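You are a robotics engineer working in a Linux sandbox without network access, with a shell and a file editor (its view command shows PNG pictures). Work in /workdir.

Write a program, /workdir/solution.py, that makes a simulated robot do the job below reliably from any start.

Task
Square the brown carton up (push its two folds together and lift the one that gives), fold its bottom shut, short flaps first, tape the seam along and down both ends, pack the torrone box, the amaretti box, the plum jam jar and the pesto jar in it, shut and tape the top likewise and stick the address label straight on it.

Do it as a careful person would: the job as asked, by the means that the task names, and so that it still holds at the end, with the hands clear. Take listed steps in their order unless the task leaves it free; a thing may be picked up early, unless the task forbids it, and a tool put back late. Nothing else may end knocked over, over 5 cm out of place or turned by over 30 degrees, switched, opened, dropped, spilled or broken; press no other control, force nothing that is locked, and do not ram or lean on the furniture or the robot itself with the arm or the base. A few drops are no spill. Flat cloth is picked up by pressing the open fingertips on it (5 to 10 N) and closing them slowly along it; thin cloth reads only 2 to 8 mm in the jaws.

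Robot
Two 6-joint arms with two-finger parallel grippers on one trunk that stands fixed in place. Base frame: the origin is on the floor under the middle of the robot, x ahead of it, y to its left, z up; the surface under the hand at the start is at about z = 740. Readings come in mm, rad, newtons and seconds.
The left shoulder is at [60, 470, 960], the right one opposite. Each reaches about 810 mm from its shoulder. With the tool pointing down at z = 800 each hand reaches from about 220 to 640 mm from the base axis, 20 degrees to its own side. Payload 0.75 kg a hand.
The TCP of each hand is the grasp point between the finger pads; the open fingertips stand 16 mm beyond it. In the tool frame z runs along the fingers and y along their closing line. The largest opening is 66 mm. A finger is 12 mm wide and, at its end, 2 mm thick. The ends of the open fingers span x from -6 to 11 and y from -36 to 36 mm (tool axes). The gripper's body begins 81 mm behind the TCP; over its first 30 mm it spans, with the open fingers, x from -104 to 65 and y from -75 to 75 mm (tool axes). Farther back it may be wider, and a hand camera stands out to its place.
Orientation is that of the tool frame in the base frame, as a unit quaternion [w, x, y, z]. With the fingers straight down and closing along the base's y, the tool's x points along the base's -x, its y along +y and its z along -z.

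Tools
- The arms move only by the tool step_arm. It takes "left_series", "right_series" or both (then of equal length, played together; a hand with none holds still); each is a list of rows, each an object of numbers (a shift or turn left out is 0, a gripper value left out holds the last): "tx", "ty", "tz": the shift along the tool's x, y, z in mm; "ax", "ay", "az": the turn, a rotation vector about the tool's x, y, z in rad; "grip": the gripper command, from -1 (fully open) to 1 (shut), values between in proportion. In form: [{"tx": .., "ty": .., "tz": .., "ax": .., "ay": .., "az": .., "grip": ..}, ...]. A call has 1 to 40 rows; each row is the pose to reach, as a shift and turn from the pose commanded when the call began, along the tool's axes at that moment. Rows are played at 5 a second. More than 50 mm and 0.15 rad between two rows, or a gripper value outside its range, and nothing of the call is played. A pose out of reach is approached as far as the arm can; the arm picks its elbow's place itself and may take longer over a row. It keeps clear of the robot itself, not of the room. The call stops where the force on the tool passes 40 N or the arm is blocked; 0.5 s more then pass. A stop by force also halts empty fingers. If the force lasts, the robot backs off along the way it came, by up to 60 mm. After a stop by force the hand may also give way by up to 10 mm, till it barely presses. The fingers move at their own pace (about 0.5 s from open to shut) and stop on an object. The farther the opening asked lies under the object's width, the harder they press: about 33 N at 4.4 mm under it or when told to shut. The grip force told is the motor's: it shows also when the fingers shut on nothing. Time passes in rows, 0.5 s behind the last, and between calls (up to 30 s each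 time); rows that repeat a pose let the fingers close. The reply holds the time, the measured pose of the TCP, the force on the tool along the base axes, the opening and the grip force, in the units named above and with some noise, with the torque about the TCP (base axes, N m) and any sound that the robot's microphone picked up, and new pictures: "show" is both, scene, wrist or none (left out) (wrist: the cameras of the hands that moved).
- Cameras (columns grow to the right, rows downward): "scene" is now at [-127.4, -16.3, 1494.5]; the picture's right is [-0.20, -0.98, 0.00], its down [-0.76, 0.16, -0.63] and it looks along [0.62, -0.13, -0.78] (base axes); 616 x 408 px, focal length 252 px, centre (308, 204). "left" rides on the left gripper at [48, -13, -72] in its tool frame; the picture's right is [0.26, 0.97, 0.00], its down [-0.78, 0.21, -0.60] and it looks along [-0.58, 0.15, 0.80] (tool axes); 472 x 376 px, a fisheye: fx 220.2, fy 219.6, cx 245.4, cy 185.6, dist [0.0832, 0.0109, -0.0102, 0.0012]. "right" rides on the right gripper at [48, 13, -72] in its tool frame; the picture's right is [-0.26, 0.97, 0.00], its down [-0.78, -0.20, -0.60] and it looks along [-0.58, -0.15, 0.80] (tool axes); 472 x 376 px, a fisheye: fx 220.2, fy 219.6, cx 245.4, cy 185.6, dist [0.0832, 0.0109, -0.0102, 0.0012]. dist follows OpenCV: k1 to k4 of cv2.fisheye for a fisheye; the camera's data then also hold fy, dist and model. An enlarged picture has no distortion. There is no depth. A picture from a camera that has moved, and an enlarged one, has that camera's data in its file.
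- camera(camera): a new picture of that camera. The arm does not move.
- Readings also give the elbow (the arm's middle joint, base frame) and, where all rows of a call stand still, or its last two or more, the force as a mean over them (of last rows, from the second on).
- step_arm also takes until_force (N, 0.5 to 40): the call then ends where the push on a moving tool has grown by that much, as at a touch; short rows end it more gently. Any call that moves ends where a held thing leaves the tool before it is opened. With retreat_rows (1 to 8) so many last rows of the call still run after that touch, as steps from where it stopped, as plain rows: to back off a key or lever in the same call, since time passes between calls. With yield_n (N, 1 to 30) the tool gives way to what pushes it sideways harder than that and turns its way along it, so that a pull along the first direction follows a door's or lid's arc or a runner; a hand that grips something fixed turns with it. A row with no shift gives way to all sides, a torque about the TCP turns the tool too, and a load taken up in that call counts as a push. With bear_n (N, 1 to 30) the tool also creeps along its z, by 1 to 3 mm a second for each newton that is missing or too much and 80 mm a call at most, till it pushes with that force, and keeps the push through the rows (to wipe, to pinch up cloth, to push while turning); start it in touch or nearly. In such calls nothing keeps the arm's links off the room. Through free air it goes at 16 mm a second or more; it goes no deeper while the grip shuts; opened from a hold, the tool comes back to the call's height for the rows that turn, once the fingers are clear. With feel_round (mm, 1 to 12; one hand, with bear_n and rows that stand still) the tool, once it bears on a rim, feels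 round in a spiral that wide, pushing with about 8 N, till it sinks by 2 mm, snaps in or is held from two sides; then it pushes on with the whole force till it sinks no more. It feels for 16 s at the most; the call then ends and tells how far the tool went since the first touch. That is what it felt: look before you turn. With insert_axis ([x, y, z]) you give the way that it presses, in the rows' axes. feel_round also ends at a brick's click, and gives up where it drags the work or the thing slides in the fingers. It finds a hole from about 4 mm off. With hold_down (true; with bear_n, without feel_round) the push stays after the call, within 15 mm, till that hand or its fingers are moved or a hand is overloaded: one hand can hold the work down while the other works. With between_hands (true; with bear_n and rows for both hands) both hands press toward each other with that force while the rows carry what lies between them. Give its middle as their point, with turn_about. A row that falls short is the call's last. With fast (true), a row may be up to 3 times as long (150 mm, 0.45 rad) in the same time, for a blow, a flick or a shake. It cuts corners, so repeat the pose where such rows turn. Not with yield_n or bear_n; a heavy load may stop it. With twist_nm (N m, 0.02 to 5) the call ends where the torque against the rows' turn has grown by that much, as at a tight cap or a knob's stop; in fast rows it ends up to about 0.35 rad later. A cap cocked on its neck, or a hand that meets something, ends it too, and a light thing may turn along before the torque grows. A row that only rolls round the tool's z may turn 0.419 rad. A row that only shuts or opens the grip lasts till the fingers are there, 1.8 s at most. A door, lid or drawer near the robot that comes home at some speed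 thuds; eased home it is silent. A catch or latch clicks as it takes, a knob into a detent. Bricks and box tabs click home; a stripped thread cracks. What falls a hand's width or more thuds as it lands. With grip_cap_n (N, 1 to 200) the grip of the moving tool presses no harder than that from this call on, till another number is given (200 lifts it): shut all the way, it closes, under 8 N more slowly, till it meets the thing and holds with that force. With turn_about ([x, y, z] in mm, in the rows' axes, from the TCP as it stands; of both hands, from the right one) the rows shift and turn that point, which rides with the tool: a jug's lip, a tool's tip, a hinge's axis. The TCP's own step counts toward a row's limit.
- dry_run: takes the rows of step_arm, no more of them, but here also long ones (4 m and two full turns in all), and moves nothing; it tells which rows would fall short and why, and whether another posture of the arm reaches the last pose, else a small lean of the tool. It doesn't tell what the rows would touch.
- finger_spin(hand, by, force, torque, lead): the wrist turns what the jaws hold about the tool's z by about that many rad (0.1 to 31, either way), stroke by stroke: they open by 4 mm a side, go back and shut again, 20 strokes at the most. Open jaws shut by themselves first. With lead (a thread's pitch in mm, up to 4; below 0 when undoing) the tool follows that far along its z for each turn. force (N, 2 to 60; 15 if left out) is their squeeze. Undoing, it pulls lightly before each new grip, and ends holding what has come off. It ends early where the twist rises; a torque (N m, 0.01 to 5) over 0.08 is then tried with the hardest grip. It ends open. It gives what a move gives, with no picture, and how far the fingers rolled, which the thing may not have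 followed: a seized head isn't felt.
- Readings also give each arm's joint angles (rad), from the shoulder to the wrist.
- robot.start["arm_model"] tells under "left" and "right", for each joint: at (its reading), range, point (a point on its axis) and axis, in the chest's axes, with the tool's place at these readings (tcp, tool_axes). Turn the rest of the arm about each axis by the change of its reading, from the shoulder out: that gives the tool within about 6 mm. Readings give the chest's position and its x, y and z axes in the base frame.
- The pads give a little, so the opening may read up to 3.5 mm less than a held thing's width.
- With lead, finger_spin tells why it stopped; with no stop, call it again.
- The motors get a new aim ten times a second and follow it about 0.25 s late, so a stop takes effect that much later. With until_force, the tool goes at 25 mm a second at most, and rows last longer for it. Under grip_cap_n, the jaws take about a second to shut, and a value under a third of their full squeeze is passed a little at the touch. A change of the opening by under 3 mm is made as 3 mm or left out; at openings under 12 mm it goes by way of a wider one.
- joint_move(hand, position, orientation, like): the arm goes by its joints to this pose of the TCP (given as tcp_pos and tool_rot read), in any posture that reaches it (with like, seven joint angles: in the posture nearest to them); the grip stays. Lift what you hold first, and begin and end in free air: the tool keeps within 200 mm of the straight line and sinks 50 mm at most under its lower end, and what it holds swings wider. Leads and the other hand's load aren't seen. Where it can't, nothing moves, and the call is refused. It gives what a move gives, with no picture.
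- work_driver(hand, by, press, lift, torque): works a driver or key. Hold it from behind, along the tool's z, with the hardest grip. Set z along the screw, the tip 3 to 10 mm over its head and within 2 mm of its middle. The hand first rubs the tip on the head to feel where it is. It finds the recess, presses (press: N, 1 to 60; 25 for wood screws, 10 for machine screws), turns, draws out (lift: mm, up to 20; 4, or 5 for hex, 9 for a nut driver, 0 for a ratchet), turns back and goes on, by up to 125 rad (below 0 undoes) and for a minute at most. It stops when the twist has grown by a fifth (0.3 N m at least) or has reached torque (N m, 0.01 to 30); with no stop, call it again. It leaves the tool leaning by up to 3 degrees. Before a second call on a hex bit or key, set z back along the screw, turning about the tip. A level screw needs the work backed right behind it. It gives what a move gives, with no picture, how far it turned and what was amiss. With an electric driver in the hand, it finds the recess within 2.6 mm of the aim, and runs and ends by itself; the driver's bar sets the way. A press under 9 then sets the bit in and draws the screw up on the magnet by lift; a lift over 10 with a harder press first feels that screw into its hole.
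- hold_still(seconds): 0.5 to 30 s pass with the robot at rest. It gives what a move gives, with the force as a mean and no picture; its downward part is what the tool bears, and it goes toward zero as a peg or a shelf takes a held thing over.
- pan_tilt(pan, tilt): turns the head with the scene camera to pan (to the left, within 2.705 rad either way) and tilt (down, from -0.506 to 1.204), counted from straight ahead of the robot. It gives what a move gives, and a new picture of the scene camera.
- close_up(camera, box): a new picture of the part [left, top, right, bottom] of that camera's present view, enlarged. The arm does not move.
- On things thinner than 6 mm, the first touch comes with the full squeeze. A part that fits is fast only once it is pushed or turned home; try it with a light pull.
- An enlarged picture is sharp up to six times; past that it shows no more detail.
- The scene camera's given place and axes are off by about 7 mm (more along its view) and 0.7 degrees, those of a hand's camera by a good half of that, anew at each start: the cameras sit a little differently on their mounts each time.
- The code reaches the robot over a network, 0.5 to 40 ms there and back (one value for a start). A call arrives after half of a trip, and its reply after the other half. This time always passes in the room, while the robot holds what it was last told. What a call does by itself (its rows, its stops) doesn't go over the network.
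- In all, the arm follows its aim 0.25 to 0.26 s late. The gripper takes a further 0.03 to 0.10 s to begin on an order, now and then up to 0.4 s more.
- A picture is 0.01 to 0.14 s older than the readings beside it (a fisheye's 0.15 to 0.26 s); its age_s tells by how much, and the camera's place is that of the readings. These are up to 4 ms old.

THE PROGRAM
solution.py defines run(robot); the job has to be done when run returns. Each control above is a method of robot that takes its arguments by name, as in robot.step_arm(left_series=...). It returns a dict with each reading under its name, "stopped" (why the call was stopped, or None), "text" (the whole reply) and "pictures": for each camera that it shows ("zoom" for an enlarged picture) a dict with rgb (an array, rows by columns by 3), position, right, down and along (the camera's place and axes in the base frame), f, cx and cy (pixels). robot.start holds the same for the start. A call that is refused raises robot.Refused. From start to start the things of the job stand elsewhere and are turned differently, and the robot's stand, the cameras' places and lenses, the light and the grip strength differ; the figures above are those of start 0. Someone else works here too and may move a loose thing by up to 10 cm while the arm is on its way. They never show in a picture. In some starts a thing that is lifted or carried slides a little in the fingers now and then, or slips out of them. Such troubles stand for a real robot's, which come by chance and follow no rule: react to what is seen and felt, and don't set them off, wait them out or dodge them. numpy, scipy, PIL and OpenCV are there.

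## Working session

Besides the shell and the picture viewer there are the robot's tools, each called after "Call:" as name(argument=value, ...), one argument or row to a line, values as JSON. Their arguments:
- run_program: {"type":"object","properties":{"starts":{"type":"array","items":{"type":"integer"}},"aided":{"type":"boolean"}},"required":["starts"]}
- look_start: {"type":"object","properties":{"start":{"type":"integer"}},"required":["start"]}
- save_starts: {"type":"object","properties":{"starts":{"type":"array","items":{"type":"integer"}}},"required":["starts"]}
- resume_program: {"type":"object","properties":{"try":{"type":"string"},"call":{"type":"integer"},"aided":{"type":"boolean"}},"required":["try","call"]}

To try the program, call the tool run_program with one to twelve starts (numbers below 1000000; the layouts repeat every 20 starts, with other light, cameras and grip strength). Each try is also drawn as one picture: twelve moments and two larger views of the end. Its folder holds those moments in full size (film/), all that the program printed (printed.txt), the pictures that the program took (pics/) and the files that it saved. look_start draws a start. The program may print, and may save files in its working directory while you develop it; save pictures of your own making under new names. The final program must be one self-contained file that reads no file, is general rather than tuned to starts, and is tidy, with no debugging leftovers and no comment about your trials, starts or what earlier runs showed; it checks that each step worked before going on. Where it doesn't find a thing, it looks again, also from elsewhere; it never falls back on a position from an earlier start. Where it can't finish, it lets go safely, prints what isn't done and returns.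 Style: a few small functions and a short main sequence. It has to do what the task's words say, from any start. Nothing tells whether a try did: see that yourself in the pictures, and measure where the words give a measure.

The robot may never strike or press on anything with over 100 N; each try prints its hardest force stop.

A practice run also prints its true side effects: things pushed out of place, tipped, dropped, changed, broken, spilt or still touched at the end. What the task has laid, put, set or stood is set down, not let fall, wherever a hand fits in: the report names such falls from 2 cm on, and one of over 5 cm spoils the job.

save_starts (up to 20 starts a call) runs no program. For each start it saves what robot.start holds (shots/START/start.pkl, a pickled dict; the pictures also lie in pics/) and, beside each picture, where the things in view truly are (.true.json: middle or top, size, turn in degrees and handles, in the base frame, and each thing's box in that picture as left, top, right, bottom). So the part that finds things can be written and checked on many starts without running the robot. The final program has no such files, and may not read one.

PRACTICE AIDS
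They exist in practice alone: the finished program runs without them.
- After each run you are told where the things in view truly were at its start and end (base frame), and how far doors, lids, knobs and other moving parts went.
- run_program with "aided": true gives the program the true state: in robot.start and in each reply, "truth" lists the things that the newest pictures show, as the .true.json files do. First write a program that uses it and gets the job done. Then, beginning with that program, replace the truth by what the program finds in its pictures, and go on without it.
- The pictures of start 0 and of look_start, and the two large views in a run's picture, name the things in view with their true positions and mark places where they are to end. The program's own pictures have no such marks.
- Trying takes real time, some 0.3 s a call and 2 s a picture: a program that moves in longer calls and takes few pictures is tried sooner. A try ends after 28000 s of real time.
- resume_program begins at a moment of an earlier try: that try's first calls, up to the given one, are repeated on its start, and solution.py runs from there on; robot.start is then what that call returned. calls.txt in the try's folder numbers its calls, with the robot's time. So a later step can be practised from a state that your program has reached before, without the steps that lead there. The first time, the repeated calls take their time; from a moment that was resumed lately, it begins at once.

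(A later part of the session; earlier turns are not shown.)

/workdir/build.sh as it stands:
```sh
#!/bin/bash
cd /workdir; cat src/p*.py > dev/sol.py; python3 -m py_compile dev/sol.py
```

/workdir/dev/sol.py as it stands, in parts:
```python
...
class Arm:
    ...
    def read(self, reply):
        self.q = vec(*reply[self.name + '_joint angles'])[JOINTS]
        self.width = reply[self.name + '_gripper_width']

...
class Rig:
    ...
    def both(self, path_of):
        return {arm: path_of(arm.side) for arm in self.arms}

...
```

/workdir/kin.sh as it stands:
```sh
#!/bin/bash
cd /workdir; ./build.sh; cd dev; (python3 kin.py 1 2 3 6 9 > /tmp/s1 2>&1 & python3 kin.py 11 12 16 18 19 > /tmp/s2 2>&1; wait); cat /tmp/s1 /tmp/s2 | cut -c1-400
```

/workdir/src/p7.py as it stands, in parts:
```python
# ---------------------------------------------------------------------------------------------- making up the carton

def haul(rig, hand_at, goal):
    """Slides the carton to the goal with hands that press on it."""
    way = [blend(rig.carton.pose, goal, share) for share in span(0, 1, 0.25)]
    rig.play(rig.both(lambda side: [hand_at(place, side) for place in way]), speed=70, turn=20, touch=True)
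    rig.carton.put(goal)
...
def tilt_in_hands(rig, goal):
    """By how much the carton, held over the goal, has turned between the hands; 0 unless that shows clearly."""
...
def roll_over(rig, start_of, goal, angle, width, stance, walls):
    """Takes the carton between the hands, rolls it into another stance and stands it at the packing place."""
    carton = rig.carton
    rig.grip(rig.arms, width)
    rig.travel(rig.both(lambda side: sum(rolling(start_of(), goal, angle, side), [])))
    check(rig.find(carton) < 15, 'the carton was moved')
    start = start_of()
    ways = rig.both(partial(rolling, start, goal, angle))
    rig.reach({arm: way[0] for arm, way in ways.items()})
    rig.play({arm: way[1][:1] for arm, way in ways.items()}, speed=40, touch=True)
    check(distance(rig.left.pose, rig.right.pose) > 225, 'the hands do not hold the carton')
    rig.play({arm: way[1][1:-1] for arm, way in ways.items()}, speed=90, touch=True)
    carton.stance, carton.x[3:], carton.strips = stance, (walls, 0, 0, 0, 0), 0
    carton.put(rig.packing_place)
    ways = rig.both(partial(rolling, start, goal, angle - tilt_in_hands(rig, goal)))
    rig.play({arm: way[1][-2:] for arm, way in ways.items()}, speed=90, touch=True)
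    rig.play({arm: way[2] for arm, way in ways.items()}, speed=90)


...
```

```bash
cd /workdir; python3 - <<'E'
import re
p='src/p7.py'; s=open(p).read()
s=s.replace("""    ways = rig.both(partial(rolling, start, goal, angle - tilt_in_hands(rig, goal)))
""","""    ways = rig.both(partial(rolling, start, goal, min(angle - tilt_in_hands(rig, goal), WIDEST_ROLL)))
""")
s=s.replace("""# ---------------------------------------------------------------------------------------------- making up the carton

""","""# ---------------------------------------------------------------------------------------------- making up the carton

WIDEST_ROLL = 207                                        # beyond it the hands' cameras would touch the table


""")
open(p,'w').write(s)
E
head -30 src/p8.py; grep -n "^[A-Z_, ]* = " src/p*.py | cut -c1-170; cat dev/kin.py | head -80
```

```text
# ------------------------------------------------------------------------------------------------ goods and tools

HOVER = at(z=75)


def surface_points(parts, step=22):
    return np.concatenate([apply(pose, grid(*(span(-size, size, step) for size in half))) for pose, half, _ in parts])


def work_points(rig):
    """Points that the carton and the hands will pass before the goods are packed."""
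    flats = [blend(rig.carton.pose, rig.opening_place, share) for share in span(0, 1, 0.34)]
    room = [block(flat, (-140, 140), (-278, 118), (10, 10)) for flat in flats]
    room.append(block(rig.packing_place, (-155, 155), (-200, 190), (20, 20)))
    hands = []
    for side in (-1, 1):
        hands += [on_flat(flat, side) for flat in flats]
        hands += [at_fold(rig.opening_place, side, 135 if side > 0 else -300, 5)]
        hands += [clasp(axis, side, gap) for gap in (107, 150)
                  for axis in (rig.opening_place @ at(z=110), turning_goal(rig) @ ry(180))]
    return np.concatenate([surface_points(room), *(apply(hand, hand_points(60)) for hand in hands)])


def lifted_way(rig, thing, goal):
    """The poses of the thing on its way to the goal, as low as the other things allow; None where they bar it."""
    own = apply(inv(thing.pose), surface_points(thing.solid(thing.x), 28))
    for height in (2, 12) if thing is rig.gun else (14, 50, 78, 95):
        way = [at(z=height) @ blend(thing.pose, goal, share) for share in span(0, 1, 0.05)]
        room = [gaps(apply(pose, own), rig.solids(thing)).min() for pose in way]
        if min(room) > 8:
src/p1.py:17:TABLE = 740.0
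src/p2.py:3:JOINTS = [0, 1, 3, 4, 5, 6]
src/p2.py:4:TIP = at(3, 0, 16)
src/p2.py:5:DOWN = ry(180)
src/p2.py:6:SIDEWAYS = rz(90) @ DOWN
src/p2.py:7:SAG = vec(0, -1.88, -2, -13, -10, 0) / 1000
src/p2.py:8:FRICTION = vec(4.3, 4.2, 2, 3, 3, 7.3) / 1000
src/p2.py:9:LOAD_FRICTION = vec(0, 0.85, 1.3, 0, 0, 0) / 1000
src/p2.py:10:TABLE_TOP = block(at(), (150, 900), (-1100, 700), (600, TABLE))
src/p2.py:11:TRUNK = [block(at(), (-300, 172), (-800, 800), (600, 838)), *(disc(at(60, y), 105, (838, 950)) for y in (-470, 470))]
src/p3.py:3:TABLE_COLOUR = vec(120, 148, 168)
src/p4.py:3:LENGTH, WIDTH, CARD, FLAP = 230.0, 160.0, 3.5, 81.5
src/p4.py:4:LONG_WALL, SHORT_WALL = 55.6, 52.0
src/p4.py:5:NEAR, RIGHT, FAR, LEFT = range(4)
src/p4.py:6:HUB, HANDLE = at(-104.5, 59.5), at(-182, 33.5, -6)
src/p4.py:7:LABEL_HEIGHT = 75.0
src/p5.py:3:REST = vec(0, -0.1, 1.75, 0, 1.45, 0)
src/p5.py:4:HEAD = -0.1, 0.9
src/p6.py:3:ARM_ERRORS = vec(1.2, 0.6, 0.6, 4, 2.5, 1.5, 5, 5, 4, 0.5, 0.5, 3, 3, 6, 0.3, 0.3, 0.3)
src/p6.py:4:HEAD_ERRORS = vec(4, 4, 14, 0.5, 0.5, 0.5)
src/p7.py:3:WIDEST_ROLL = 207                                        # beyond it the hands' cameras would touch the table
src/p8.py:3:HOVER = at(z=75)
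src/p9.py:3:UPRIGHT_GUN = axes((0, 0, -1), (0, -1, 0), (-1, 0, 0))
src/p9.py:4:DROOP, HANG = 44, 68
"""python3 dev/kin.py LAYOUT.. : plays the job on a purely kinematic robot, and tells clearances and failures"""
from world import *
LINE=open('/workdir/dev/sol.py').read().split('def viewpoints')[0].count('\n')
class Fake:
    class Refused(Exception): pass
    joint=0
    def __init__(s,n):
        s.start=pickle.load(open(f'/workdir/shots/{n}/start.pkl','rb')); s.arm={h:Arm(h,s.start) for h in('left','right')}; s.t=0; s.n=0; s.near={}
    def reply(s):
        r={'stopped':None,'time':s.t}; s.n+=1
        for h,a in s.arm.items(): r.update({h+'_joint angles':np.insert(a.q,2,0),h+'_gripper_width':a.width})
        return r
    def watch(s,h):
        rig=s.rig; a=getattr(rig,h); a.q=s.arm[h].q; a.width=s.arm[h].width; P,t=a.body(a.q); o=rig.other(a); o.q=s.arm[o.name].q
        if not s.joint: s.near[h[0]+':bend']=min(s.near.get(h[0]+':bend',(1e9,0)),(abs(a.q[4])*50,next((f.lineno for f in traceback.extract_stack()[::-1] if f.filename.endswith('sol.py') and f.lineno>LINE),0)))
        for name,parts in [('trunk',TRUNK),('table',[TABLE_TOP]),('arm',o.parts())]+[(th.name[:6],th.solid(th.x)) for th in rig.things() if th is not rig.carton]:
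            k=h[0]+':'+name; s.near[k]=min(s.near.get(k,(1e9,0)),((gaps(P,parts)-t).min(),next((f.lineno for f in traceback.extract_stack()[::-1] if f.filename.endswith('sol.py') and f.lineno>LINE),0)))
    def step_arm(s,**k):
        R={h:k[h+'_series'] for h in s.arm if h+'_series' in k}; n=len(next(iter(R.values()))); assert n<=40 and all(len(r)==n for r in R.values())
        base={h:s.arm[h].tcp(s.arm[h].command) for h in R}; last={h:np.zeros(6) for h in R}
        for i in range(n):
            for h in R:
                a=s.arm[h]; r=R[h][i]; a.mass,a.load=getattr(s.rig,h).mass,getattr(s.rig,h).load; l=last[h]
                v=last[h]=vec(*[r.get(x,0) for x in('tx','ty','tz','ax','ay','az')]); assert norm((v-l)[:3])<=50 and norm(difference(turned(*np.degrees(v[3:])),turned(*np.degrees(l[3:])))[1])<=8.59,('row too long',v-l)
                if 'grip' in r: a.width=33*(1-r['grip']); a.width=s.grab(h) if a.width<1 else a.width; continue
                q=a.joints_for(base[h]@at(*v[:3])@turned(*np.degrees(v[3:]))@TIP,a.command); assert q is not None,'out of reach'
                a.command=q; a.q=np.clip(a.q,q-a.lead(q,1),q-a.lead(q,-1))
            if i%3==0 or i==n-1: [s.watch(h) for h in R]
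        s.t+=n/5+.7; return s.reply()
    def grab(s,h):
        p=s.arm[h].pose[:3,3]
        for th in (s.rig.gun,*s.rig.goods):
            if th.x is not None and gaps(p[None],th.solid(th.x))[0]<0: return th.thickness-1
        return 0
    def joint_move(s,hand,position,orientation,like):
        a=s.arm[hand]; a.command=vec(*like)[JOINTS]; a.q=a.command-a.lead(a.command,0); s.t+=2.5; s.joint=1; s.watch(hand); s.joint=0; return s.reply()
    def hold_still(s,seconds): s.t+=seconds; return s.reply()
def fake_find(s,t):
    if t is s.carton and t.stance=='lying': t.x[3]=33 if t.x[3]<12 else 33.5 if t.x[3]==33 else 88
    return 0
Rig.find=fake_find; Rig.look_near=lambda *a:True; sol.measure_gun=lambda rig:0
Rig.find=fake_find
for name in ('check_label','on_feeder'): setattr(sol,name,lambda *a:0)
sol.tilt_in_hands=lambda *a:float(os.environ.get('TILT',0))
sol.tape_contrast=lambda *a:1
class P: colours=lambda s,p:p*0+1
Rig.zoom=Rig.hand_view=lambda *a:P()
def lenient(ok,what):
    if not any(w in what for w in('give','do not hold')): check(ok,what)
sol.check=lenient
for n in map(int,sys.argv[1:]):
    F=Fake(n); rig=F.rig=world(n,F); rig.gun_home=rig.gun.x; choose_places(rig); rig.rest(); t0=time.time(); out=[]
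    for k,(name,step,*a) in enumerate(job(rig)[2:],2):
        F.near={}; t=F.t
        try: step(rig,*a)
        except (Trouble,AssertionError) as e: out.append(f'FAIL {k} {name}: {e} @'+' '.join(f'{f.name}:{f.lineno}' for f in traceback.extract_tb(e.__traceback__)[1:-1])); break
        own=a[0].name[:6] if a and isinstance(a[0],Thing) else 'tape g' if 'tape' in name else 'label' if 'label' in name else ''
        low=' '.join(f'{c}={v:.0f}@{l}' for c,(v,l) in F.near.items() if (v<-10 and 'tape' not in name if 'table' in c else v<8) and c[2:]!=own)
        if low and k>1: out.append(f'[{k} {low}]')
        if k==5 and 'V' in os.environ: out.append(str([th.x[:3].round().astype(int).tolist() for th in (rig.gun,*rig.goods)]).replace(' ',''))
    print(n,f'sim {F.t:.0f}s {F.n} calls cpu {time.time()-t0:.0f}s',' '.join(out),flush=True)
```

```bash
cd /workdir; tail -3 src/p6.py; TILT=-45 ./kin.sh; echo; ./kin.sh
```

```text
    choose_places(rig)


1 sim 1031s 473 calls cpu 20s [2 r:tape g=-0@1639 l:label=4@1655 l:torron=-1@1639 l:plum j=-0@1639 l:pesto =-0@1639] [9 l:amaret=-9@1457] [21 l:bend=8@2147]
2 sim 1068s 493 calls cpu 26s [2 r:tape g=-5@1647 l:label=8@1656 l:torron=-1@1639 l:amaret=-6@1712 l:plum j=-0@1639 l:pesto =-0@1639] [8 l:label=4@1507] [9 l:amaret=5@1457] [10 l:trunk=5@1561] [20 l:label=4@1507]
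3 sim 1055s 490 calls cpu 21s [2 r:tape g=-0@1639 l:torron=-1@1639 l:amaret=-6@1712 l:plum j=-0@1639 l:pesto =-0@1639] [9 l:amaret=5@1457] [10 l:trunk=5@1561]
6 sim 1055s 488 calls cpu 23s [2 r:tape g=-0@1639 l:torron=-1@1639 l:amaret=-1@1639 l:plum j=-0@1639 l:pesto =-0@1639] [10 l:trunk=5@1561]
9 sim 1052s 488 calls cpu 21s [2 r:tape g=-0@1639 l:torron=-1@1639 l:amaret=-6@1712 l:plum j=-0@1639 l:pesto =-0@1639] [10 l:trunk=5@1561]
11 sim 1064s 490 calls cpu 25s [2 r:tape g=-0@1639 l:trunk=8@1638 l:label=-1@1656 l:torron=-1@1639 l:amaret=-1@1639 l:plum j=-0@1639 l:pesto =-0@1639] [8 l:label=4@1507] [9 l:label=4@1276 l:torron=-6@1457] [10 l:trunk=5@1561] [20 l:label=-1@2080] [21 l:trunk=0@2112]
12 sim 1046s 483 calls cpu 21s [2 r:tape g=-0@1639 l:bend=3@1647 l:label=3@1638 l:torron=-1@1639 l:amaret=-1@1639 l:plum j=-0@1639 l:pesto =-0@1639]
16 sim 1047s 484 calls cpu 21s [2 r:tape g=-0@1639 l:torron=-1@1639 l:amaret=-1@1639 l:plum j=-0@1639 l:pesto =-0@1639] [10 l:trunk=5@1561]
18 sim 1064s 492 calls cpu 24s [2 r:tape g=-0@1639 l:label=3@1712 l:torron=-1@1639 l:amaret=-6@1712 l:plum j=-0@1639 l:pesto =-0@1639]
19 sim 1056s 488 calls cpu 22s [2 r:tape g=-0@1639 l:label=4@1712 l:torron=-1@1639 l:amaret=-6@1712 l:plum j=-0@1639 l:pesto =-0@1639] [3 l:label=4@1305] [8 l:label=4@1507] [9 l:label=4@1510] [10 l:trunk=5@1561] [20 l:label=4@2084]

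1 sim 1029s 473 calls cpu 21s [2 r:tape g=-0@1639 l:label=4@1655 l:torron=-1@1639 l:plum j=-0@1639 l:pesto =-0@1639] [21 l:bend=8@2147]
2 sim 1066s 493 calls cpu 26s [2 r:tape g=-5@1647 l:label=8@1656 l:torron=-1@1639 l:amaret=-6@1712 l:plum j=-0@1639 l:pesto =-0@1639] [8 l:label=4@1507] [10 l:trunk=5@1561] [20 l:label=4@1507]
3 sim 1053s 490 calls cpu 21s [2 r:tape g=-0@1639 l:torron=-1@1639 l:amaret=-6@1712 l:plum j=-0@1639 l:pesto =-0@1639] [10 l:trunk=5@1561]
6 sim 1054s 488 calls cpu 23s [2 r:tape g=-0@1639 l:torron=-1@1639 l:amaret=-1@1639 l:plum j=-0@1639 l:pesto =-0@1639] [10 l:trunk=5@1561]
9 sim 1050s 488 calls cpu 22s [2 r:tape g=-0@1639 l:torron=-1@1639 l:amaret=-6@1712 l:plum j=-0@1639 l:pesto =-0@1639] [10 l:trunk=5@1561]
11 sim 1062s 490 calls cpu 27s [2 r:tape g=-0@1639 l:trunk=8@1638 l:label=-1@1656 l:torron=-1@1639 l:amaret=-1@1639 l:plum j=-0@1639 l:pesto =-0@1639] [8 l:label=4@1507] [9 l:label=4@1276] [10 l:trunk=5@1561] [20 l:label=-1@2080] [21 l:trunk=0@2112]
12 sim 1044s 483 calls cpu 22s [2 r:tape g=-0@1639 l:bend=3@1647 l:label=3@1638 l:torron=-1@1639 l:amaret=-1@1639 l:plum j=-0@1639 l:pesto =-0@1639]
16 sim 1045s 484 calls cpu 22s [2 r:tape g=-0@1639 l:torron=-1@1639 l:amaret=-1@1639 l:plum j=-0@1639 l:pesto =-0@1639] [10 l:trunk=5@1561]
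18 sim 1062s 492 calls cpu 24s [2 r:tape g=-0@1639 l:label=3@1712 l:torron=-1@1639 l:amaret=-6@1712 l:plum j=-0@1639 l:pesto =-0@1639]
19 sim 1055s 488 calls cpu 23s [2 r:tape g=-0@1639 l:label=4@1712 l:torron=-1@1639 l:amaret=-6@1712 l:plum j=-0@1639 l:pesto =-0@1639] [3 l:label=4@1305] [8 l:label=4@1507] [9 l:label=4@1510] [10 l:trunk=5@1561] [20 l:label=4@2084]
```

```bash
cd /workdir; sed -n 24,300p src/p8.py
```

```text
def lifted_way(rig, thing, goal):
    """The poses of the thing on its way to the goal, as low as the other things allow; None where they bar it."""
    own = apply(inv(thing.pose), surface_points(thing.solid(thing.x), 28))
    for height in (2, 12) if thing is rig.gun else (14, 50, 78, 95):
        way = [at(z=height) @ blend(thing.pose, goal, share) for share in span(0, 1, 0.05)]
        room = [gaps(apply(pose, own), rig.solids(thing)).min() for pose in way]
        if min(room) > 8:
            return way
    return way if min(room) > min(room[0], 8) - 3 else None


def roomiest(rig, arm, paths, *spared):
    """The first path along which the arm has enough room, or else the one with the most; and that room."""
    best = -np.inf, None
    for path in paths:
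        best = max(best, (rig.room({arm: path}, *spared), path), key=lambda option: option[0])
        if best[0] > 14:
            break
    return best


def take(rig, arm, thing, path):
    """Takes hold of the thing at the second pose of the path, looking again on the way down from the first."""
    before = thing.pose
    rig.grip([arm], 66 if thing.fallen else thing.opening)
    rig.travel({arm: path})
    for height in (35, 0):
        check(thing.fallen or rig.look_near(thing, thing.x, arm) and near_enough(thing.pose, before, 15, 10),
              f'the {thing.name} was moved')
        grasp = thing.pose @ inv(before) @ path[1]
        rig.reach({arm: [at(z=height) @ grasp]}, speed=70)
    rig.grip([arm], 0, thing.squeeze)
    check(abs(arm.width + 1 - thing.thickness) < 4.5, f'the {thing.name} is not in the fingers')
    arm.held, arm.way, arm.load = thing, [grasp], apply(inv(arm.pose), surface_points(thing.solid(thing.x), 40))
    return grasp


def release(rig, arm, width):
    arm.held, arm.load, arm.mass = None, np.zeros((0, 3)), 0.0
    rig.grip([arm], width)


def carry(rig, arm, thing, path):
    """Takes the thing up and sets it down again at the last pose but one."""
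    grasp = take(rig, arm, thing, path)
    arm.mass = 0 if thing is rig.gun else thing.mass
    arm.way += [at(z=path[2][2, 3] - path[1][2, 3]) @ grasp, *path[3:-2]]
    rig.play({arm: arm.way[1:2]}, speed=90)
    rig.reach({arm: path[3:-2]}, speed=130)
    rig.reach({arm: [at(z=min(8, path[-3][2, 3] - path[-2][2, 3])) @ path[-2]]}, speed=90)
    rig.play({arm: [path[-2]]}, speed=25, touch=True)
    check(arm.holds, f'the {thing.name} slipped out')
    release(rig, arm, min(66, thing.thickness + 10))
    rig.play({arm: [path[-1]]}, speed=110)


def put_back(rig, arm):
    """Takes what the hand holds back along its way, and sets it down where it was taken up."""
    nearest = np.argmin([distance(arm.pose, pose) for pose in arm.way])
    rig.play({arm: [*arm.way[nearest:0:-1], at(z=8) @ arm.way[0]]}, speed=110)
    rig.play({arm: [at(z=-1.5) @ arm.way[0]]}, speed=25, touch=True)
    release(rig, arm, arm.held.opening)


def move_to(rig, arm, thing, goals):
    """Moves the thing into the first of these states that the hand can take it to."""
    for x in goals:
        start, goal = thing.pose, thing.pose_of(x)
        way = lifted_way(rig, thing, goal)
        poses = way and [HOVER @ start, start, way[0], way[-1], at(z=-1.5) @ goal, HOVER @ goal]
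        room, path = roomiest(rig, arm, ([pose @ grasp for pose in poses] for grasp in thing.grasps(False) if way), thing)
        if room > -5:
            carry(rig, arm, thing, path)
            thing.x = x
            check(rig.look_near(thing, x, arm), f'the {thing.name} is not where it was set down')
            return
    raise Trouble(f'the {thing.name} cannot be moved out of the way')


def grasping_room(rig, arm, thing, pose):
    return roomiest(rig, arm, ([HOVER @ pose @ grasp, pose @ grasp] for grasp in thing.grasps(False)), thing)[0]


def draw_out(rig, arm, thing):
    """Where there is no room for the fingers beside a thing, slides it clear with the fingertips on its top."""
    def clear(goal):
        parts = thing.solid(np.r_[goal[:2, 3], thing.x[2:]])
        return gaps(surface_points(parts), rig.solids(thing)).min() > 6 and grasping_room(rig, arm, thing, goal) > 14

    def path(turn):
        tips = at(z=thing.size[2]) @ rz(turn) @ DOWN
        start, end = thing.pose @ tips, goal @ tips
        return [HOVER @ start, at(z=10) @ start, at(z=-6) @ start, at(z=-6) @ end, HOVER @ end]

    if grasping_room(rig, arm, thing, thing.pose) > 4:
        return
    goals = (thing.pose @ rz(turn) @ at(y=shift) @ rz(-turn)
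             for shift, turn in grid((35, 50, 70), (0, 180, 45, 135, -45, -135)))
    goal = next(filter(clear, goals), None)
    check(goal is not None, f'there is no room for the fingers beside the {thing.name}')
    rig.grip([arm], 0.3 * thing.size[0])
    way = roomiest(rig, arm, map(path, (90, -90)), thing)[1]
    rig.travel({arm: way})
    rig.reach({arm: way[1:2]})
    rig.play({arm: way[2:4]}, speed=30, touch=True)
    rig.play({arm: way[4:]})
    thing.put(goal)
    check(rig.look_near(thing, thing.x, arm), f'the {thing.name} did not slide along')


def stands_clear(rig, thing, x, busy, margin):
    """Whether the thing would be on the table in this state, clear of the busy points and of the other things."""
    parts, (near, right, left) = thing.solid(x), rig.edges
    points = corners(parts)
    return (points[:, 0].min() > near - 20 + margin and right + margin < points[:, 1].min()
            and points[:, 1].max() < left - 1.5 * margin and gaps(busy, parts).min() > margin
            and gaps(surface_points(parts), rig.solids(thing)).min() > 2 * margin)


def set_aside(rig, thing, busy):
    """Stands one of the goods where it is clear of the work and easy to take up, unless it stands so already."""
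    arm = rig.left
    flaps = [block(rig.packing_place, (-158, 158), (-120, 120), (105, 150)),
             block(rig.packing_place, (-82, 82), (-193, 193), (105, 145))]

    def waits_well(x, margin=14):
        hands = (thing.pose_of(x) @ grasp for grasp in thing.grasps(True))
        return stands_clear(rig, thing, x, busy, margin) and any(
            rig.room({arm: [at(z=172) @ hand, hand]}, thing, also=flaps) > margin for hand in hands)

    rig.find(thing)
    places = grid(span(250, 580, 15), span(190, 460, 15), *(([0], [0]) if isinstance(thing, Jar) else ([0, 90],)))
    if thing.fallen:
        stand_up(rig, arm, thing, list(islice(filter(waits_well, sorted(
            places, key=lambda x: norm(x[:2] - thing.x[:2]))), 4)))
    if not waits_well(thing.x, 6):
        draw_out(rig, arm, thing)
        move_to(rig, arm, thing, filter(waits_well, sorted(places, key=lambda x: -x[1] - 0.3 * x[0])))


def stand_up(rig, arm, jar, places):
    """Stands a fallen jar up again; where the hand has no room for that, lays it down another way first."""
    goals = [np.r_[x[:2], yaw, tilt] for tilt in (0, 90) for x in places for yaw in (90, 0, -90, 180)]
    for _ in range(2):
        if jar.fallen:
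            move_to(rig, arm, jar, goals)
    check(not jar.fallen, f'the {jar.name} lies on its side')


def drag_gun(rig, goals):
    """Drags the gun into one of these states; where it has no room to turn on the way, in stages."""
    gun = rig.gun
    for _ in range(4):
        move_to(rig, rig.right, gun, (x + (0, 0, share * wrapped(gun.x[2] - x[2]), 0)
                                      for share in (0, 0.5, 1) for x in goals))
        if any(near_enough(gun.pose, gun.pose_of(x), 25, 15) for x in goals):
            return
    raise Trouble('the tape gun cannot be dragged clear')


def turning_over(gun, x):
    """Ways of the hand that hang the gun from the end of its handle, turn it round and lay it down on its plate."""
    def arc(resting, turn, top, lean):
        nose = spot(*apply(gun.frame(np.r_[x[:3], resting]), (10, HANDLE[1, 3], 0))[:2], x[2])
        return [nose @ ry(share * top) @ at(-265, 0, 18) @ ry(-share * (top + lean)) @ rz(turn) @ DOWN
                for share in np.linspace(0, 1, 10)]

    for turn, spin in product((0, 180), (180, -180)):
        up, down = arc(1, turn, 88, 0), arc(0, turn + 180, 72, 24)[::-1]
        start, end = at(z=25) @ up[-1], at(z=40) @ down[0]
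        over = at(*(end - start)[:3, 3]) @ start
        yield [HOVER @ up[0], *up, start, *(over @ rz(-spin * share) for share in (0, 0.4, 0.8)), end, *down]


def toppling(gun, x):
    """Ways of a shut hand that pushes the gun at the top of its roll, so that it tips from its edge onto its plate."""
    for turn in (0, 180):
        yield [spot(*x[:3]) @ at(0, y * gun.plate_side(x), z) @ rz(turn) @ DOWN
               for y, z in ((-60, 150), (-60, 92), (35, 92), (35, 150))]


def set_gun_right(rig, places):
    """Drags a fallen gun to where there is room to bring it back onto its plate, at one of these places."""
    arm, gun = rig.right, rig.gun
    side, pitch = gun.plate_side(gun.x), gun.resting(gun.x).pitch
    ways = toppling if side else turning_over
    starts = (np.r_[apply(spot(*x[:3]), (0, -80 * side, 0))[:2], x[2] - side * pitch, gun.x[3]] for x in places)
    drag_gun(rig, [x for x in starts if stands_clear(rig, gun, x, corners(TRUNK), 10)
                   and roomiest(rig, arm, ways(gun, x), gun)[0] > 8])
    room, way = roomiest(rig, arm, ways(gun, gun.x), gun)
    check(room > -5, 'the tape gun cannot be set right')
    if side:
        rig.grip([arm], 0)
        rig.travel({arm: way})
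        rig.play({arm: way[1:]}, speed=50)
    else:
        take(rig, arm, gun, way)
        for squeeze, part in ((9, way[2:11]), (gun.squeeze, way[11:17]), (9, [*way[17:], at(z=-2) @ way[-1]])):
            rig.grip([arm], 0, squeeze)
            rig.play({arm: part}, speed=60, touch=True)
        release(rig, arm, gun.opening)
        rig.play({arm: [HOVER @ arm.aim]}, speed=110)
    gun.dropped = True
    rig.rest(arm)
    rig.find(gun)
    check(not gun.fallen, 'the tape gun lies the wrong way up')


def park_gun(rig):
    """Lays the gun where it is clear of the work and easy to take up, unless it lies so already."""
    arm, gun = rig.right, rig.gun

    def waits_well(x, margin=14):
        return stands_clear(rig, gun, x, rig.busy, margin) and rig.room(
            {arm: gun_pickup(rig, x + (margin, 0, -margin / 3, 0))}, gun) > margin

    def places():
        return list(filter(waits_well, sorted(grid(span(430, 550, 30), span(-860, -520, 20), (0, 15), [0]),
                                              key=lambda x: norm(x - gun.x))))

    rig.find(gun)
    if gun.fallen:
        set_gun_right(rig, places())
    if not waits_well(gun.x, 6):
        drag_gun(rig, places())


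def make_room(rig):
    """Sets the gun aside, and then the goods: the boxes first, unless something is in the way of the fingers."""
    waiting = sorted(rig.goods, key=lambda thing: (isinstance(thing, Jar), thing.x[0]))
    rig.busy = work_points(rig)
    insist(rig, park_gun)
    while waiting:
        thing = max(waiting, key=lambda thing: min(5, grasping_room(rig, rig.left, thing, thing.pose)))
        insist(rig, set_aside, thing, rig.busy)
        waiting.remove(thing)


def pack(rig, thing, place):
    """Sets the thing down at a place in the carton; the fingers close along the seam."""
    arm, carton = rig.left, rig.carton

    def path(grasp, turn):
        hand = at(z=grasp[2, 3]) @ rz(turn) @ DOWN
        start, entry, goal = thing.pose @ grasp, carton.pose @ at(y=90, z=172) @ hand, carton.pose @ place @ hand
        above = carton.pose @ at(place[0, 3], max(place[1, 3], -15), 125) @ hand
        return [HOVER @ start, start, at(z=172) @ start, entry, above, at(z=-1.5) @ goal, above]

    def best_way():
        ways = (path(*choice) for choice in product(thing.grasps(True), (0, 180)))
        ways = (way for way in ways if all(rig.room({arm: part}, thing) > -8 for part in (way[1:3], way[4:6])))
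        return roomiest(rig, arm, ways, thing, carton)

    rig.rest(arm)
    rig.find(carton)
    rig.find(thing)
    if thing.fallen or best_way()[0] < -8:
        set_aside(rig, thing, corners(carton.solid(carton.x)))
    room, way = best_way()
    check(room > -8, f'the hand cannot take the {thing.name} into the carton')
    carry(rig, arm, thing, way)
    thing.x = None
    rig.play({arm: [way[3], at(y=140) @ way[3]]})


def push_to_end(rig, arm, box):
    """With the shut fingers of the hand on that side, pushes a packed box from its flap's edge to the end wall."""
    start, end = 28 - box.thickness / 2, LENGTH / 2 - box.thickness - 6
    rig.rest()
    rig.find(rig.carton)
    way = [rig.carton.pose @ at(y=y * arm.side, z=z) @ DOWN
           for y, z in ((150, 190), (start, 175), (start, 28), (end, 28), (end - 10, 28))]
    rig.grip([arm], 0)
    rig.travel({arm: way})
    rig.reach({arm: way[1:3]}, speed=120)
    rig.play({arm: way[3:]}, speed=40, touch=True)
    rig.play({arm: way[1::-1]})
```

```bash
cd /workdir; cat dev/searchtest.py; cat dev/goodstest.py; cat go.sh; cat dev/drops.py; ls dev
```

```text
from goodsdata import *
seen=set()
for run in sorted(glob.glob('/workdir/runs/056*')+glob.glob('/workdir/runs/084*')+glob.glob('/workdir/runs/082*')+sum([glob.glob('/workdir/runs/'+a+'*') for a in sys.argv[1:]],[])):
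    for f in sorted(glob.glob(run+'/shots/*.pkl')):
        d=load(f); rig=d['rig']
        if d['data']['f']>300 or d['data'].get('model')=='fisheye' or not rig.head_errors.any() or rig.label.x is None or not all(g.name in d['T'] for g in rig.goods): continue
        d=shot(f); rig=d['rig']; pic=d['pic']; rig.overview=lambda:pic; rig.edges=table_edges(rig); out=[]
        for g in rig.goods: g.x=None
        for g in rig.goods:
            g.x=rig.search(g,pic,g.first_guess(),g.region,g.turns)
            e=min(norm(g.x[:2]-d['T'][h.name]['centre'][:2]) for h in rig.goods if h is g or isinstance(g,Jar) and isinstance(h,Jar)); out.append(e)
        print(run[-11:],I(rig.edges),I(out)); break
from goodsdata import *
import sol
R={}; rng=np.random.default_rng(0); share=[0]; wrap(sol,'fit',lambda r,*a,**k:share.__setitem__(0,r[1]))
for d in data(tuple(a+'*' for a in sys.argv[1:])):
    rig=d['rig']; pic=d['pic']; run=d['f'].split('/')[3]
    if d['kind']=='over': continue
    for g in rig.goods:
        t=d['T'].get(g.name)
        if not t or g.x is None or abs(t['centre'][2]-740-g.size[2]/2)>2 or g.fallen: continue
        tx=true_of(g,d['T']); p=np.r_[tx[:2],770]
        if norm(tx[:2]-g.x[:2])>20: continue
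        if d['kind']=='zoom' and norm(pic.pixels(p)-(308,204))>40: continue
        if d['kind']=='hand' and norm(rig.left.pose[:2,3]-tx[:2])>25: continue
        x0=g.x.copy(); x=x0.copy(); x[:3]+=rng.uniform(-1,1,3)*(45,45,0 if isinstance(g,Jar) else 8); rig.hand_view=lambda a:pic; rig.zoom=lambda *a:pic; g.dropped=False
        ok=rig.look_near(g,x); e=g.x[:3]-tx if ok else None; g.x=x0
        R.setdefault(run,[]).append((g.name[:4],d['kind'],d['f'][-8:-4],e,share[0]))
A={};S={}
for run,v in R.items():
    m=np.median([e for *_,e,_ in v if e is not None],0)*(1,1,0)
    for name,kind,n,e,s in v:
        A.setdefault((name,kind),[]).append(99*np.ones(3) if e is None else np.abs(e-m))
        if e is None or np.abs(e-m).max()>7.5: print(run[:3]+'_'+run[9:],n,name,kind,'MISS' if e is None else I(e-m),'%.2f'%s,end='; ')
        else: S.setdefault((name,kind),[]).append(s*100)
print()
for k,v in sorted(A.items()): print(k,len(v),np.median(v,0),np.percentile(v,90,0),'share',I(np.percentile(S[k],(0,10,50))))
#!/bin/bash
# go.sh 'args of drive' : builds and sets the dev wrapper
cd /workdir; ./build.sh; printf "import sys; sys.path.insert(0,'/workdir/dev')\nfrom harness import *\ndef run(robot): drive(robot,$1)\n" > solution.py
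import sys; sys.path.insert(0,'/workdir/dev')
from harness import *
from sol import *
def drop(rig,rng):
    arm,gun=rig.right,rig.gun; f=Rig.play
    def play(rig,paths,speed=180,turn=35,touch=False):
        if speed==110 and turn==30:
            Rig.play=f; way=subdivide([[arm.aim,*paths[arm]]],20,15)[0]; k=rng.integers(1,len(way)); say('  drop at',k,'of',len(way))
            end=way[k]@turned(*rng.uniform(-20,20,3)); f(rig,{arm:way[:k]+([end] if arm.track(way[:k]+[end]) is not None else [])},speed,turn); rig.grip([arm],66); rig.wait(1); rig.grip([arm],0); raise Trouble('dropped')
        return f(rig,paths,speed,turn,touch)
    Rig.play=play
    try: take_gun(rig,lambda:{arm:[p@inv(gun.in_hand) for leg in tape_stroke(lid_of(rig.carton)).values() for p in leg]})
    finally: Rig.play=f
def loop(rig,count,first=0):
    rng=np.random.default_rng(int(abs(rig.carton.x[0])*1000))
    for i in range(first,count):
        try: insist(rig,park_gun); insist(rig,shift_carton,rig.taping_place)
        except Exception as e: say(f'FAIL {i} {repr(e)[:90]} call {rig.robot.n} @'+' '.join(f'{f.name}:{f.lineno}' for f in traceback.extract_tb(e.__traceback__)[1:])); rig.overview(); return
        if i==count-1: return
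        try: drop(rig,rng)
        except Trouble: sol.back_off(rig)
        mark(rig,f'd{i}')
def run(robot):
    rig=drive(robot,0,7,verbose=0,retry=True); loop(rig,7)
__pycache__
after.py
air.py
base.py
cal.pkl
calib.py
calls.py
drops.py
droptest.py
ed.py
exp_lay.py
fake.py
farflap.py
fitarm.py
flap2.py
flapdata.py
flaptest.py
fric.py
geo.py
goodsdata.py
goodstest.py
gunerr.py
gunfind.py
guntest.py
gunx.py
harness.py
holdsearch.py
jarcol.py
jartest.py
jartest2.py
kin.py
lay.py
mask.py
motion.py
ov.py
pics.py
plot.py
scan.py
scan2.py
scan3.py
scan4.py
searchtest.py
sol.py
stroke.py
t1.py
t2.py
t3.py
t4.py
t5.py
t6.py
t7.py
t8.py
tapeprof.py
tapetest.py
tcal.py
tfind.py
vision.py
world.py
```

```bash
cd /workdir; cat src/p5.py src/p6.py
```

```text
# ------------------------------------------------------------------------------------------------------ the robot

REST = vec(0, -0.1, 1.75, 0, 1.45, 0)
HEAD = -0.1, 0.9


class Rig:
    """The robot with what it knows: moves its arms and finds things."""

    def __init__(self, robot):
        self.robot = robot
        self.arms = self.left, self.right = Arm('left', robot.start), Arm('right', robot.start)
        self.head_errors, self.head_view, self.balance = np.zeros(6), None, {}
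        self.edges = 0, -np.inf, np.inf
        self.carton, self.gun, self.label, self.leaflet = Carton(), Gun(), Label(), Leaflet()
        self.goods = [Box('torrone box', is_blue, (130, 45, 30)), Box('amaretti box', is_orange, (110, 55, 36)),
                      Jar('plum jam jar', tint=-1), Jar('pesto jar', tint=1)]

    def call(self, control, **arguments):
        try:
            reply = getattr(self.robot, control)(**arguments)
        except self.robot.Refused as refusal:
            raise Trouble(f'the robot refused a move ({refusal})') from refusal
        for arm in self.arms:
            arm.read(reply)
        return reply

    def wait(self, seconds):
        self.call('hold_still', seconds=seconds)

    def grip(self, arms, width, force=200):
        rows = [{'grip': 1 - width / 33}]
        self.call('step_arm', grip_cap_n=force, **{arm.name + '_series': rows for arm in arms})

    def play(self, paths, speed=180, turn=35, touch=False):
        """Moves the hands together in straight lines through their poses; with touch they may end up pressing."""
        steps = subdivide([[arm.pose if arm.aim is None else arm.aim, *path] for arm, path in paths.items()],
                          speed / 5, turn / 5)
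        plans = [arm.plan(poses) for arm, poses in zip(paths, steps)]
        tcps = [plan.tcps[:1] + rows for plan, rows in zip(plans, subdivide([plan.tcps for plan in plans], 48, 8))]
        for first in range(0, len(tcps[0]) - 1, 40):
            rows = [rows_from(poses[first], poses[first + 1:first + 41]) for poses in tcps]
            stopped = self.call('step_arm', **{f'{arm.name}_series': own for arm, own in zip(paths, rows)})['stopped']
            if stopped:
                self.recover(stopped, paths)
                done = (first + int(re.search(r'\d+', stopped)[0])) * len(steps[0]) // len(tcps[0])
                return self.play({arm: poses[done:] for arm, poses in zip(paths, steps)}, speed, turn, touch)
        for arm, plan in zip(paths, plans):
            arm.aim, arm.command, arm.heading = plan[1:]
            if not touch:
                arm.note_free()

    def recover(self, stopped, moving):
        """A stop resets both commands. Work can go on only if it took a mere touch for a hold that was lost."""
        pressing = {arm: [arm.aim] for arm in self.arms if arm not in moving and arm.aim is not None}
        for arm in self.arms:
            arm.command = arm.q + arm.lead(arm.q, 0)
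            arm.note_free()
        check('held thing' in stopped and not any(arm.held for arm in self.arms if arm.name + ' hand' in stopped),
              f'a move was stopped ({stopped})')
        if pressing:
            self.play(pressing, speed=40, touch=True)

    def reach(self, paths, **pace):
        """As play, but goes on till the hands have really arrived."""
        for limit in (13, 9, 8):
            self.play(paths, **pace)
            misses = {arm: distance(arm.pose, path[-1]) for arm, path in paths.items()}
            check(max(misses.values()) < limit, 'a hand is held up')
            paths = {arm: path[-1:] for arm, path in paths.items() if misses[arm] > 1.2}
            if not paths:
                return

    def push(self, paths, **pace):
        """Follows the poses against a load, aiming beyond each by as much as the soft arms have given way."""
        for poses in zip(*paths.values()):
            self.play({arm: [arm.beyond(pose)] for arm, pose in zip(paths, poses)}, touch=True, **pace)

    def things(self):
        return [thing for thing in (self.carton, self.gun, self.label, self.leaflet, *self.goods)
                if thing.x is not None and thing not in (self.left.held, self.right.held)]

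    def solids(self, *spared):
        return [part for thing in self.things() if thing not in spared for part in thing.solid(thing.x)]

    def obstacles(self, *spared):
        return [TABLE_TOP, *TRUNK, *self.solids(*spared)]

    def other(self, arm):
        return self.right if arm is self.left else self.left

    def clearance(self, arm, track, parts):
        bodies = [arm.body(q) for q in track]
        points, thickness = (np.concatenate(values) for values in zip(*bodies))
        return (gaps(points, parts) - thickness).min()

    def room(self, paths, *spared, also=()):
        """How near the arms come to things or to their joints' limits along these paths; -inf beyond their reach."""
        least, parts = np.inf, [*TRUNK, *self.solids(*spared), *also]
        for arm, path in paths.items():
            track = arm.track(path)
            if track is None:
                return -np.inf
            least = min(least, self.clearance(arm, track, parts), self.clearance(arm, track, [TABLE_TOP]) + 20,
                        150 * arm.slack(track).min() - 12)
        return least

    def both(self, path_of):
        return {arm: path_of(arm.side) for arm in self.arms}

    def route(self, arm, goal):
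        """A way through free air for the joints: straight, else by postures drawn back from its two ends."""
        parts, start = self.obstacles() + self.other(arm).parts(), arm.q
        needed = min(25, self.clearance(arm, [start, goal], parts) - 3)

        def free(a, b):
            track = np.linspace(a, b, 2 + int(norm(b - a) / 0.08))
            return arm.slack(track[1:]).min() > 0 and self.clearance(arm, track, parts) >= needed

        def exits(q):
            shifts = grid((0, -0.35, 0.35), (-0.15, -0.3, -0.55), (0, -0.45), [0], [0], [0])
            return [q] + [via for via in (*q + shifts, np.r_[REST[:3], q[3:]]) if free(q, via)]

        def length(way):
            return sum(norm((b - a) * (1, 1, 1, 0.4, 0.4, 0.2)) for a, b in pairwise([start, *way, goal]))

        if free(start, goal):
            return [goal]
        for way in sorted(product(exits(start), exits(goal)), key=length):
            if free(*way):
                return [*way, goal]
        raise Trouble(f'the {arm.name} arm has no free way')

    def swing(self, arm, goal, limit=1.3):
        """Turns the joints evenly to the goal, in pieces so short that the robot takes no way of its own."""
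        count = int(np.ceil(np.abs((goal - arm.q) * (1, 1, 1, 1, 1, 0.5)).max() / limit - 0.02))
        for q in np.linspace(arm.q, goal, count + 1)[1:]:
            command = q + arm.lead(q, np.sign(q - arm.q))
            tcp = arm.tcp(command)
            try:
                stopped = self.call('joint_move', hand=arm.name, position=tcp[:3, 3].tolist(),
                                    orientation=np.roll(Rotation.from_matrix(tcp[:3, :3]).as_quat(), 1).tolist(),
                                    like=np.insert(command, 2, 0).tolist())['stopped']
            except Trouble as refusal:
                check(limit > 0.4, refusal)
                return self.swing(arm, goal, limit / 2)
            arm.command = command
            arm.note_free()
            check(not stopped, f'a move was stopped ({stopped})')

    def travel_to(self, arm, goal):
        for q in self.route(arm, goal):
            self.swing(arm, q)

    def travel(self, paths):
        """Takes each hand to its first pose, in a posture from which it can follow the others."""
        for arm, path in paths.items():
            track = arm.track(path)
            check(track is not None, f'the {arm.name} arm cannot reach its work')
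            self.travel_to(arm, track[0])

    def rest(self, *arms):
        for arm in arms or self.arms:
            self.travel_to(arm, REST)

    def picture(self, camera, data, fix):
        """The first picture of each camera sets its white balance, by the table."""
        if camera not in self.balance:
            colours = Picture(data, fix).from_above(span(280, 600, 8), span(-600, 350, 8))
            table = np.median(colours[(warmth(colours) < -0.12) & (colours[..., 2] > 70)], 0)
            self.balance[camera] = TABLE_COLOUR / table * table.mean() / TABLE_COLOUR.mean()
        return Picture(data, fix, self.balance[camera])

    def head_fix(self, errors):
        told = self.head_view.told
        return told @ at(*errors[:3]) @ turned(*errors[3:]) @ inv(told)

    def turn_head(self, pan, tilt):
        self.head_view = self.picture('scene', self.call('pan_tilt', pan=pan, tilt=tilt)['pictures']['scene'], at())

    def overview(self):
        return self.picture('scene', self.robot.camera(camera='scene')['pictures']['scene'],
                            self.head_fix(self.head_errors))

    def zoom(self, points, margin):
        """An enlarged picture from the head that takes in these points with a margin round them."""
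        view = Picture(self.head_view.data, self.head_fix(self.head_errors))
        pixels, frame = view.pixels(points), vec(*view.data['rgb'].shape[1::-1])
        margin = margin * view.data['f'] / norm(points.mean(0) - view.eye)
        half = frame * np.clip(((np.ptp(pixels, axis=0) / 2 + margin) / frame).max(), 1 / 12, 0.5)
        middle = np.clip((pixels.min(0) + pixels.max(0)) / 2, half, frame - half)
        box = np.r_[middle - half, middle + half].round().astype(int).tolist()
        return self.picture('scene', self.robot.close_up(camera='scene', box=box)['pictures']['zoom'],
                            self.head_fix(self.head_errors))

    def hand_view(self, arm):
        self.wait(0.5)
        data = self.robot.camera(camera=arm.name)['pictures'][arm.name]
        return self.picture(arm.name, data, arm.camera_fix(arm.q, arm.errors))

    def measure(self, thing, x, picture):
        """Fits the thing from x on in a picture, and takes the result over if the picture bears it out."""
        hidden_by = [*TRUNK, *self.left.parts(), *self.right.parts(), *thing.screens(x)]
        if isinstance(thing, Box):
            hidden_by += in_front([part for other in self.things() if other is not thing
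                                   for part in other.visible(other.x)], picture.eye)
        shape, style = thing.sharpest(x)
        try:
            x, share = fit(shape, x, thing.spread, [picture], style, hidden_by)
            for _ in thing.loose:
                x = thing.with_flaps_read(x, picture, hidden_by)
                x, share = fit(shape, x, thing.spread, [picture], style, hidden_by)
        except Trouble:
            return False
        found = thing.shows_enough(x, picture, share)
        if found:
            thing.x, thing.loose, thing.dropped = x, (), False
        return found

    def search(self, thing, picture, x, region, turns):
        """The likeliest state of the thing in a region, leaving out where other things are."""
        places = grid(*(span(*ends, thing.style.step * 1.25) for ends in region))
        free = gaps(np.c_[places, np.full(len(places), TABLE + 10)], self.solids(thing)) > 15
        places = places[free & (places[:, 1] > self.edges[1]) & (places[:, 1] < self.edges[2])]
        places = places[thing.likely(picture, places)] if len(places) else places
        if not len(places):
            return x
        return sweep(picture, thing, thing.trials(x, turns), places)

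    def look_near(self, thing, x, arm=None):
        """Looks for the thing close to x, from the head or from a hand."""
        picture = self.hand_view(arm) if arm else self.zoom(corners(thing.visible(x)), 50)
        x = self.search(thing, picture, x, x[:2, None] + (-thing.stray, thing.stray), x[2] + span(-12, 12, 4))
        return self.measure(thing, x, picture)

    def look_round(self, thing, arm=None):
        """Looks for the thing round where it last was, then wherever it may be."""
        picture = self.hand_view(arm) if arm else self.overview()
        x = thing.first_guess() if thing.x is None else thing.x
        near = [] if thing.x is None else [(x[:2, None] + (-140, 140), x[2] + vec(*thing.turns))]
        return any(self.look_near(thing, self.search(thing, picture, x, region, turns), arm)
                   for region, turns in [*near, (thing.region, thing.turns)])

    def look_elsewhere(self, thing):
        """Looks round with the head turned toward the thing, and then from a hand, if that is idle."""
        x, y = np.mean(thing.region, 1) if thing.x is None else thing.x[:2]
        arm = self.left if y > -100 else self.right
        self.turn_head(np.arctan2(y, 550), 1.0)
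        found = self.look_round(thing)
        self.turn_head(*HEAD)
        if not found and norm(arm.q - REST) < 0.2:
            for q in viewpoints(self, arm, vec(x, y, TABLE), 3):
                if not found:
                    self.travel_to(arm, q)
                    found = self.look_round(thing, arm)
            self.rest(arm)
        return found

    def find(self, thing):
        """Finds the thing, and returns how far it is from where it was."""
        before = thing.x
        check(before is not None and not thing.dropped and self.look_near(thing, before) or self.look_round(thing)
              or self.look_elsewhere(thing), f'the {thing.name} is not to be seen')
        return np.inf if before is None else norm(thing.x[:2] - before[:2]) + abs(thing.x[2] - before[2])


# ----------------------------------------------------------------------------------------------------- the survey

ARM_ERRORS = vec(1.2, 0.6, 0.6, 4, 2.5, 1.5, 5, 5, 4, 0.5, 0.5, 3, 3, 6, 0.3, 0.3, 0.3)
HEAD_ERRORS = vec(4, 4, 14, 0.5, 0.5, 0.5)


def viewpoints(rig, arm, target, count):
    """Postures, as unlike as possible, in which the hand's camera looks at the target."""
    options = []
    low, high = (-70, -70, -180, 0, -180, 270), (70, 70, 180, 55, 180, 470)
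    for x, y, side, slant, roll, back in np.random.default_rng(0).uniform(low, high, (900, 6)):
        pose = at(*target + (x, y, 0)) @ rz(side) @ ry(slant) @ DOWN @ rz(roll) @ at(z=-back) @ ry(17) @ at(-45, 0, 88)
        if len(options) < 5 * count and pose[2, 3] > 900 and pose[0, 3] > 230:
            options += [q for q in arm.postures(pose) if q[4] > 0.3 and abs(q[3]) < 1.8 and arm.slack(q) > 0.3
                        and rig.clearance(arm, [q], rig.obstacles()) > 50]
    check(options, f'the {arm.name} hand has no place to look from')
    chosen = [arm.q]
    for _ in range(count):
        chosen.append(max(options, key=lambda q: norm((q - chosen) * (3, 2, 2, 1.5, 1.5, 0.7), axis=1).min()))
    return sorted(chosen[1:], key=lambda q: q[5])


def gather_views(rig):
    """Pictures of the flat carton: both halves from the head, and many from each hand, with its arm and joints."""
    points = corners(rig.carton.solid(rig.carton.x))
    along = apply(inv(rig.carton.pose), points)[:, 1]
    views = [(None, None, rig.zoom(points[half], 40)) for half in (along > -125, along < -35)]
    for arm in rig.arms:
        for q in viewpoints(rig, arm, points.mean(0), 12):
            rig.travel_to(arm, q)
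            views.append((arm, arm.q, rig.hand_view(arm)))
        rig.rest(arm)
    return views


def calibrate(rig, views):
    """Fits the errors of both arms and of all cameras, so that the views agree on where the carton lies."""
    carton = rig.carton

    def unpack(x):
        errors = {None: x[3:9], rig.left: x[9:26], rig.right: x[26:]}
        fixes = [arm.camera_fix(q, errors[arm]) if arm else rig.head_fix(errors[None]) for arm, q, _ in views]
        return carton.solid(np.r_[x[:3], carton.x[3:]]), [fix @ view[2].told for fix, view in zip(fixes, views)]

    def misses(x):
        parts, poses = unpack(x)
        return 2 * np.concatenate([plane_misses(pose, parts, *planes) for pose, planes in zip(poses, found)])

    x = prior = np.r_[carton.x[:3], np.zeros(40)]
    for reach in (32, 20, 10, 5, 3):
        parts, poses = unpack(x)
        for (_, _, picture), pose in zip(views, poses):
            picture.pose = pose
        found = [edge_planes(view[2], parts, reach, carton.style._replace(inner_reach=0)) for view in views]
        x = robust_solve(misses, x, prior, np.r_[30, 30, 5, HEAD_ERRORS, ARM_ERRORS, ARM_ERRORS], reach / 2)
    carton.x[:3], rig.head_errors, rig.left.errors, rig.right.errors = np.split(x, (3, 9, 26))
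    agreeing = [np.sum(np.abs(plane_misses(pose, parts, *planes)) < 2) > 40 for pose, planes in zip(poses, found)]
    check(np.mean(agreeing) > 0.9, 'the views of the flat carton do not agree')


def table_edges(rig):
    """x of the table's near edge, as far as the trunk lets it be seen, and y of its right and left edges."""
    picture, xs, ys = rig.overview(), span(180, 330, 3), span(-1100, 700, 4)
    near = xs[np.argmax(is_table(picture.from_above(xs, span(-650, 340, 6))).mean(1) > 0.3)]
    seen = ys[is_table(picture.from_above(span(290, 620, 6), ys)).mean(0) > 0.3]
    return near if near > 238 else 195, seen[0], seen[-1]


def tell_jars_apart(rig):
    """The plum jam has a golden lid, the pesto a silver one; the rim shows it even where the top glares."""
    def rim_warmth(x):
        rim = apply(spot(*x[:3]), [apply(rz(turn), (22, 0, 54)) for turn in span(0, 350, 10)])
        return np.nanmean(warmth(rig.zoom(rim, 50).colours(rim[None])))

    plum, pesto = rig.goods[2:]
    pesto.x, plum.x = sorted((plum.x, pesto.x), key=rim_warmth)


def choose_places(rig):
    """Where to open, pack and tape the carton: on the table, near the robot and within reach of both arms."""
    x = np.clip(rig.edges[0] + 95, 325, 355)
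    rig.opening_place = spot(x + 5, min(-170, rig.label.x[1] - 280))
    rig.packing_place = spot(x, 38 - 0.6 * (360 - x))
    rig.taping_place = spot(np.clip(rig.edges[0] + 120, 335, 380), -204, 34)


def survey(rig):
    rig.rest()
    rig.turn_head(*HEAD)
    rig.find(rig.carton)
    rig.find(rig.leaflet)
    calibrate(rig, gather_views(rig))
    check(rig.find(rig.carton) < 5, 'the carton was moved while it was measured')


def find_things(rig):
    rig.edges = table_edges(rig)
    for thing in (rig.leaflet, rig.gun, rig.label, *rig.goods):
        rig.find(thing)
    tell_jars_apart(rig)
    rig.gun_home = rig.gun.x
    choose_places(rig)
```

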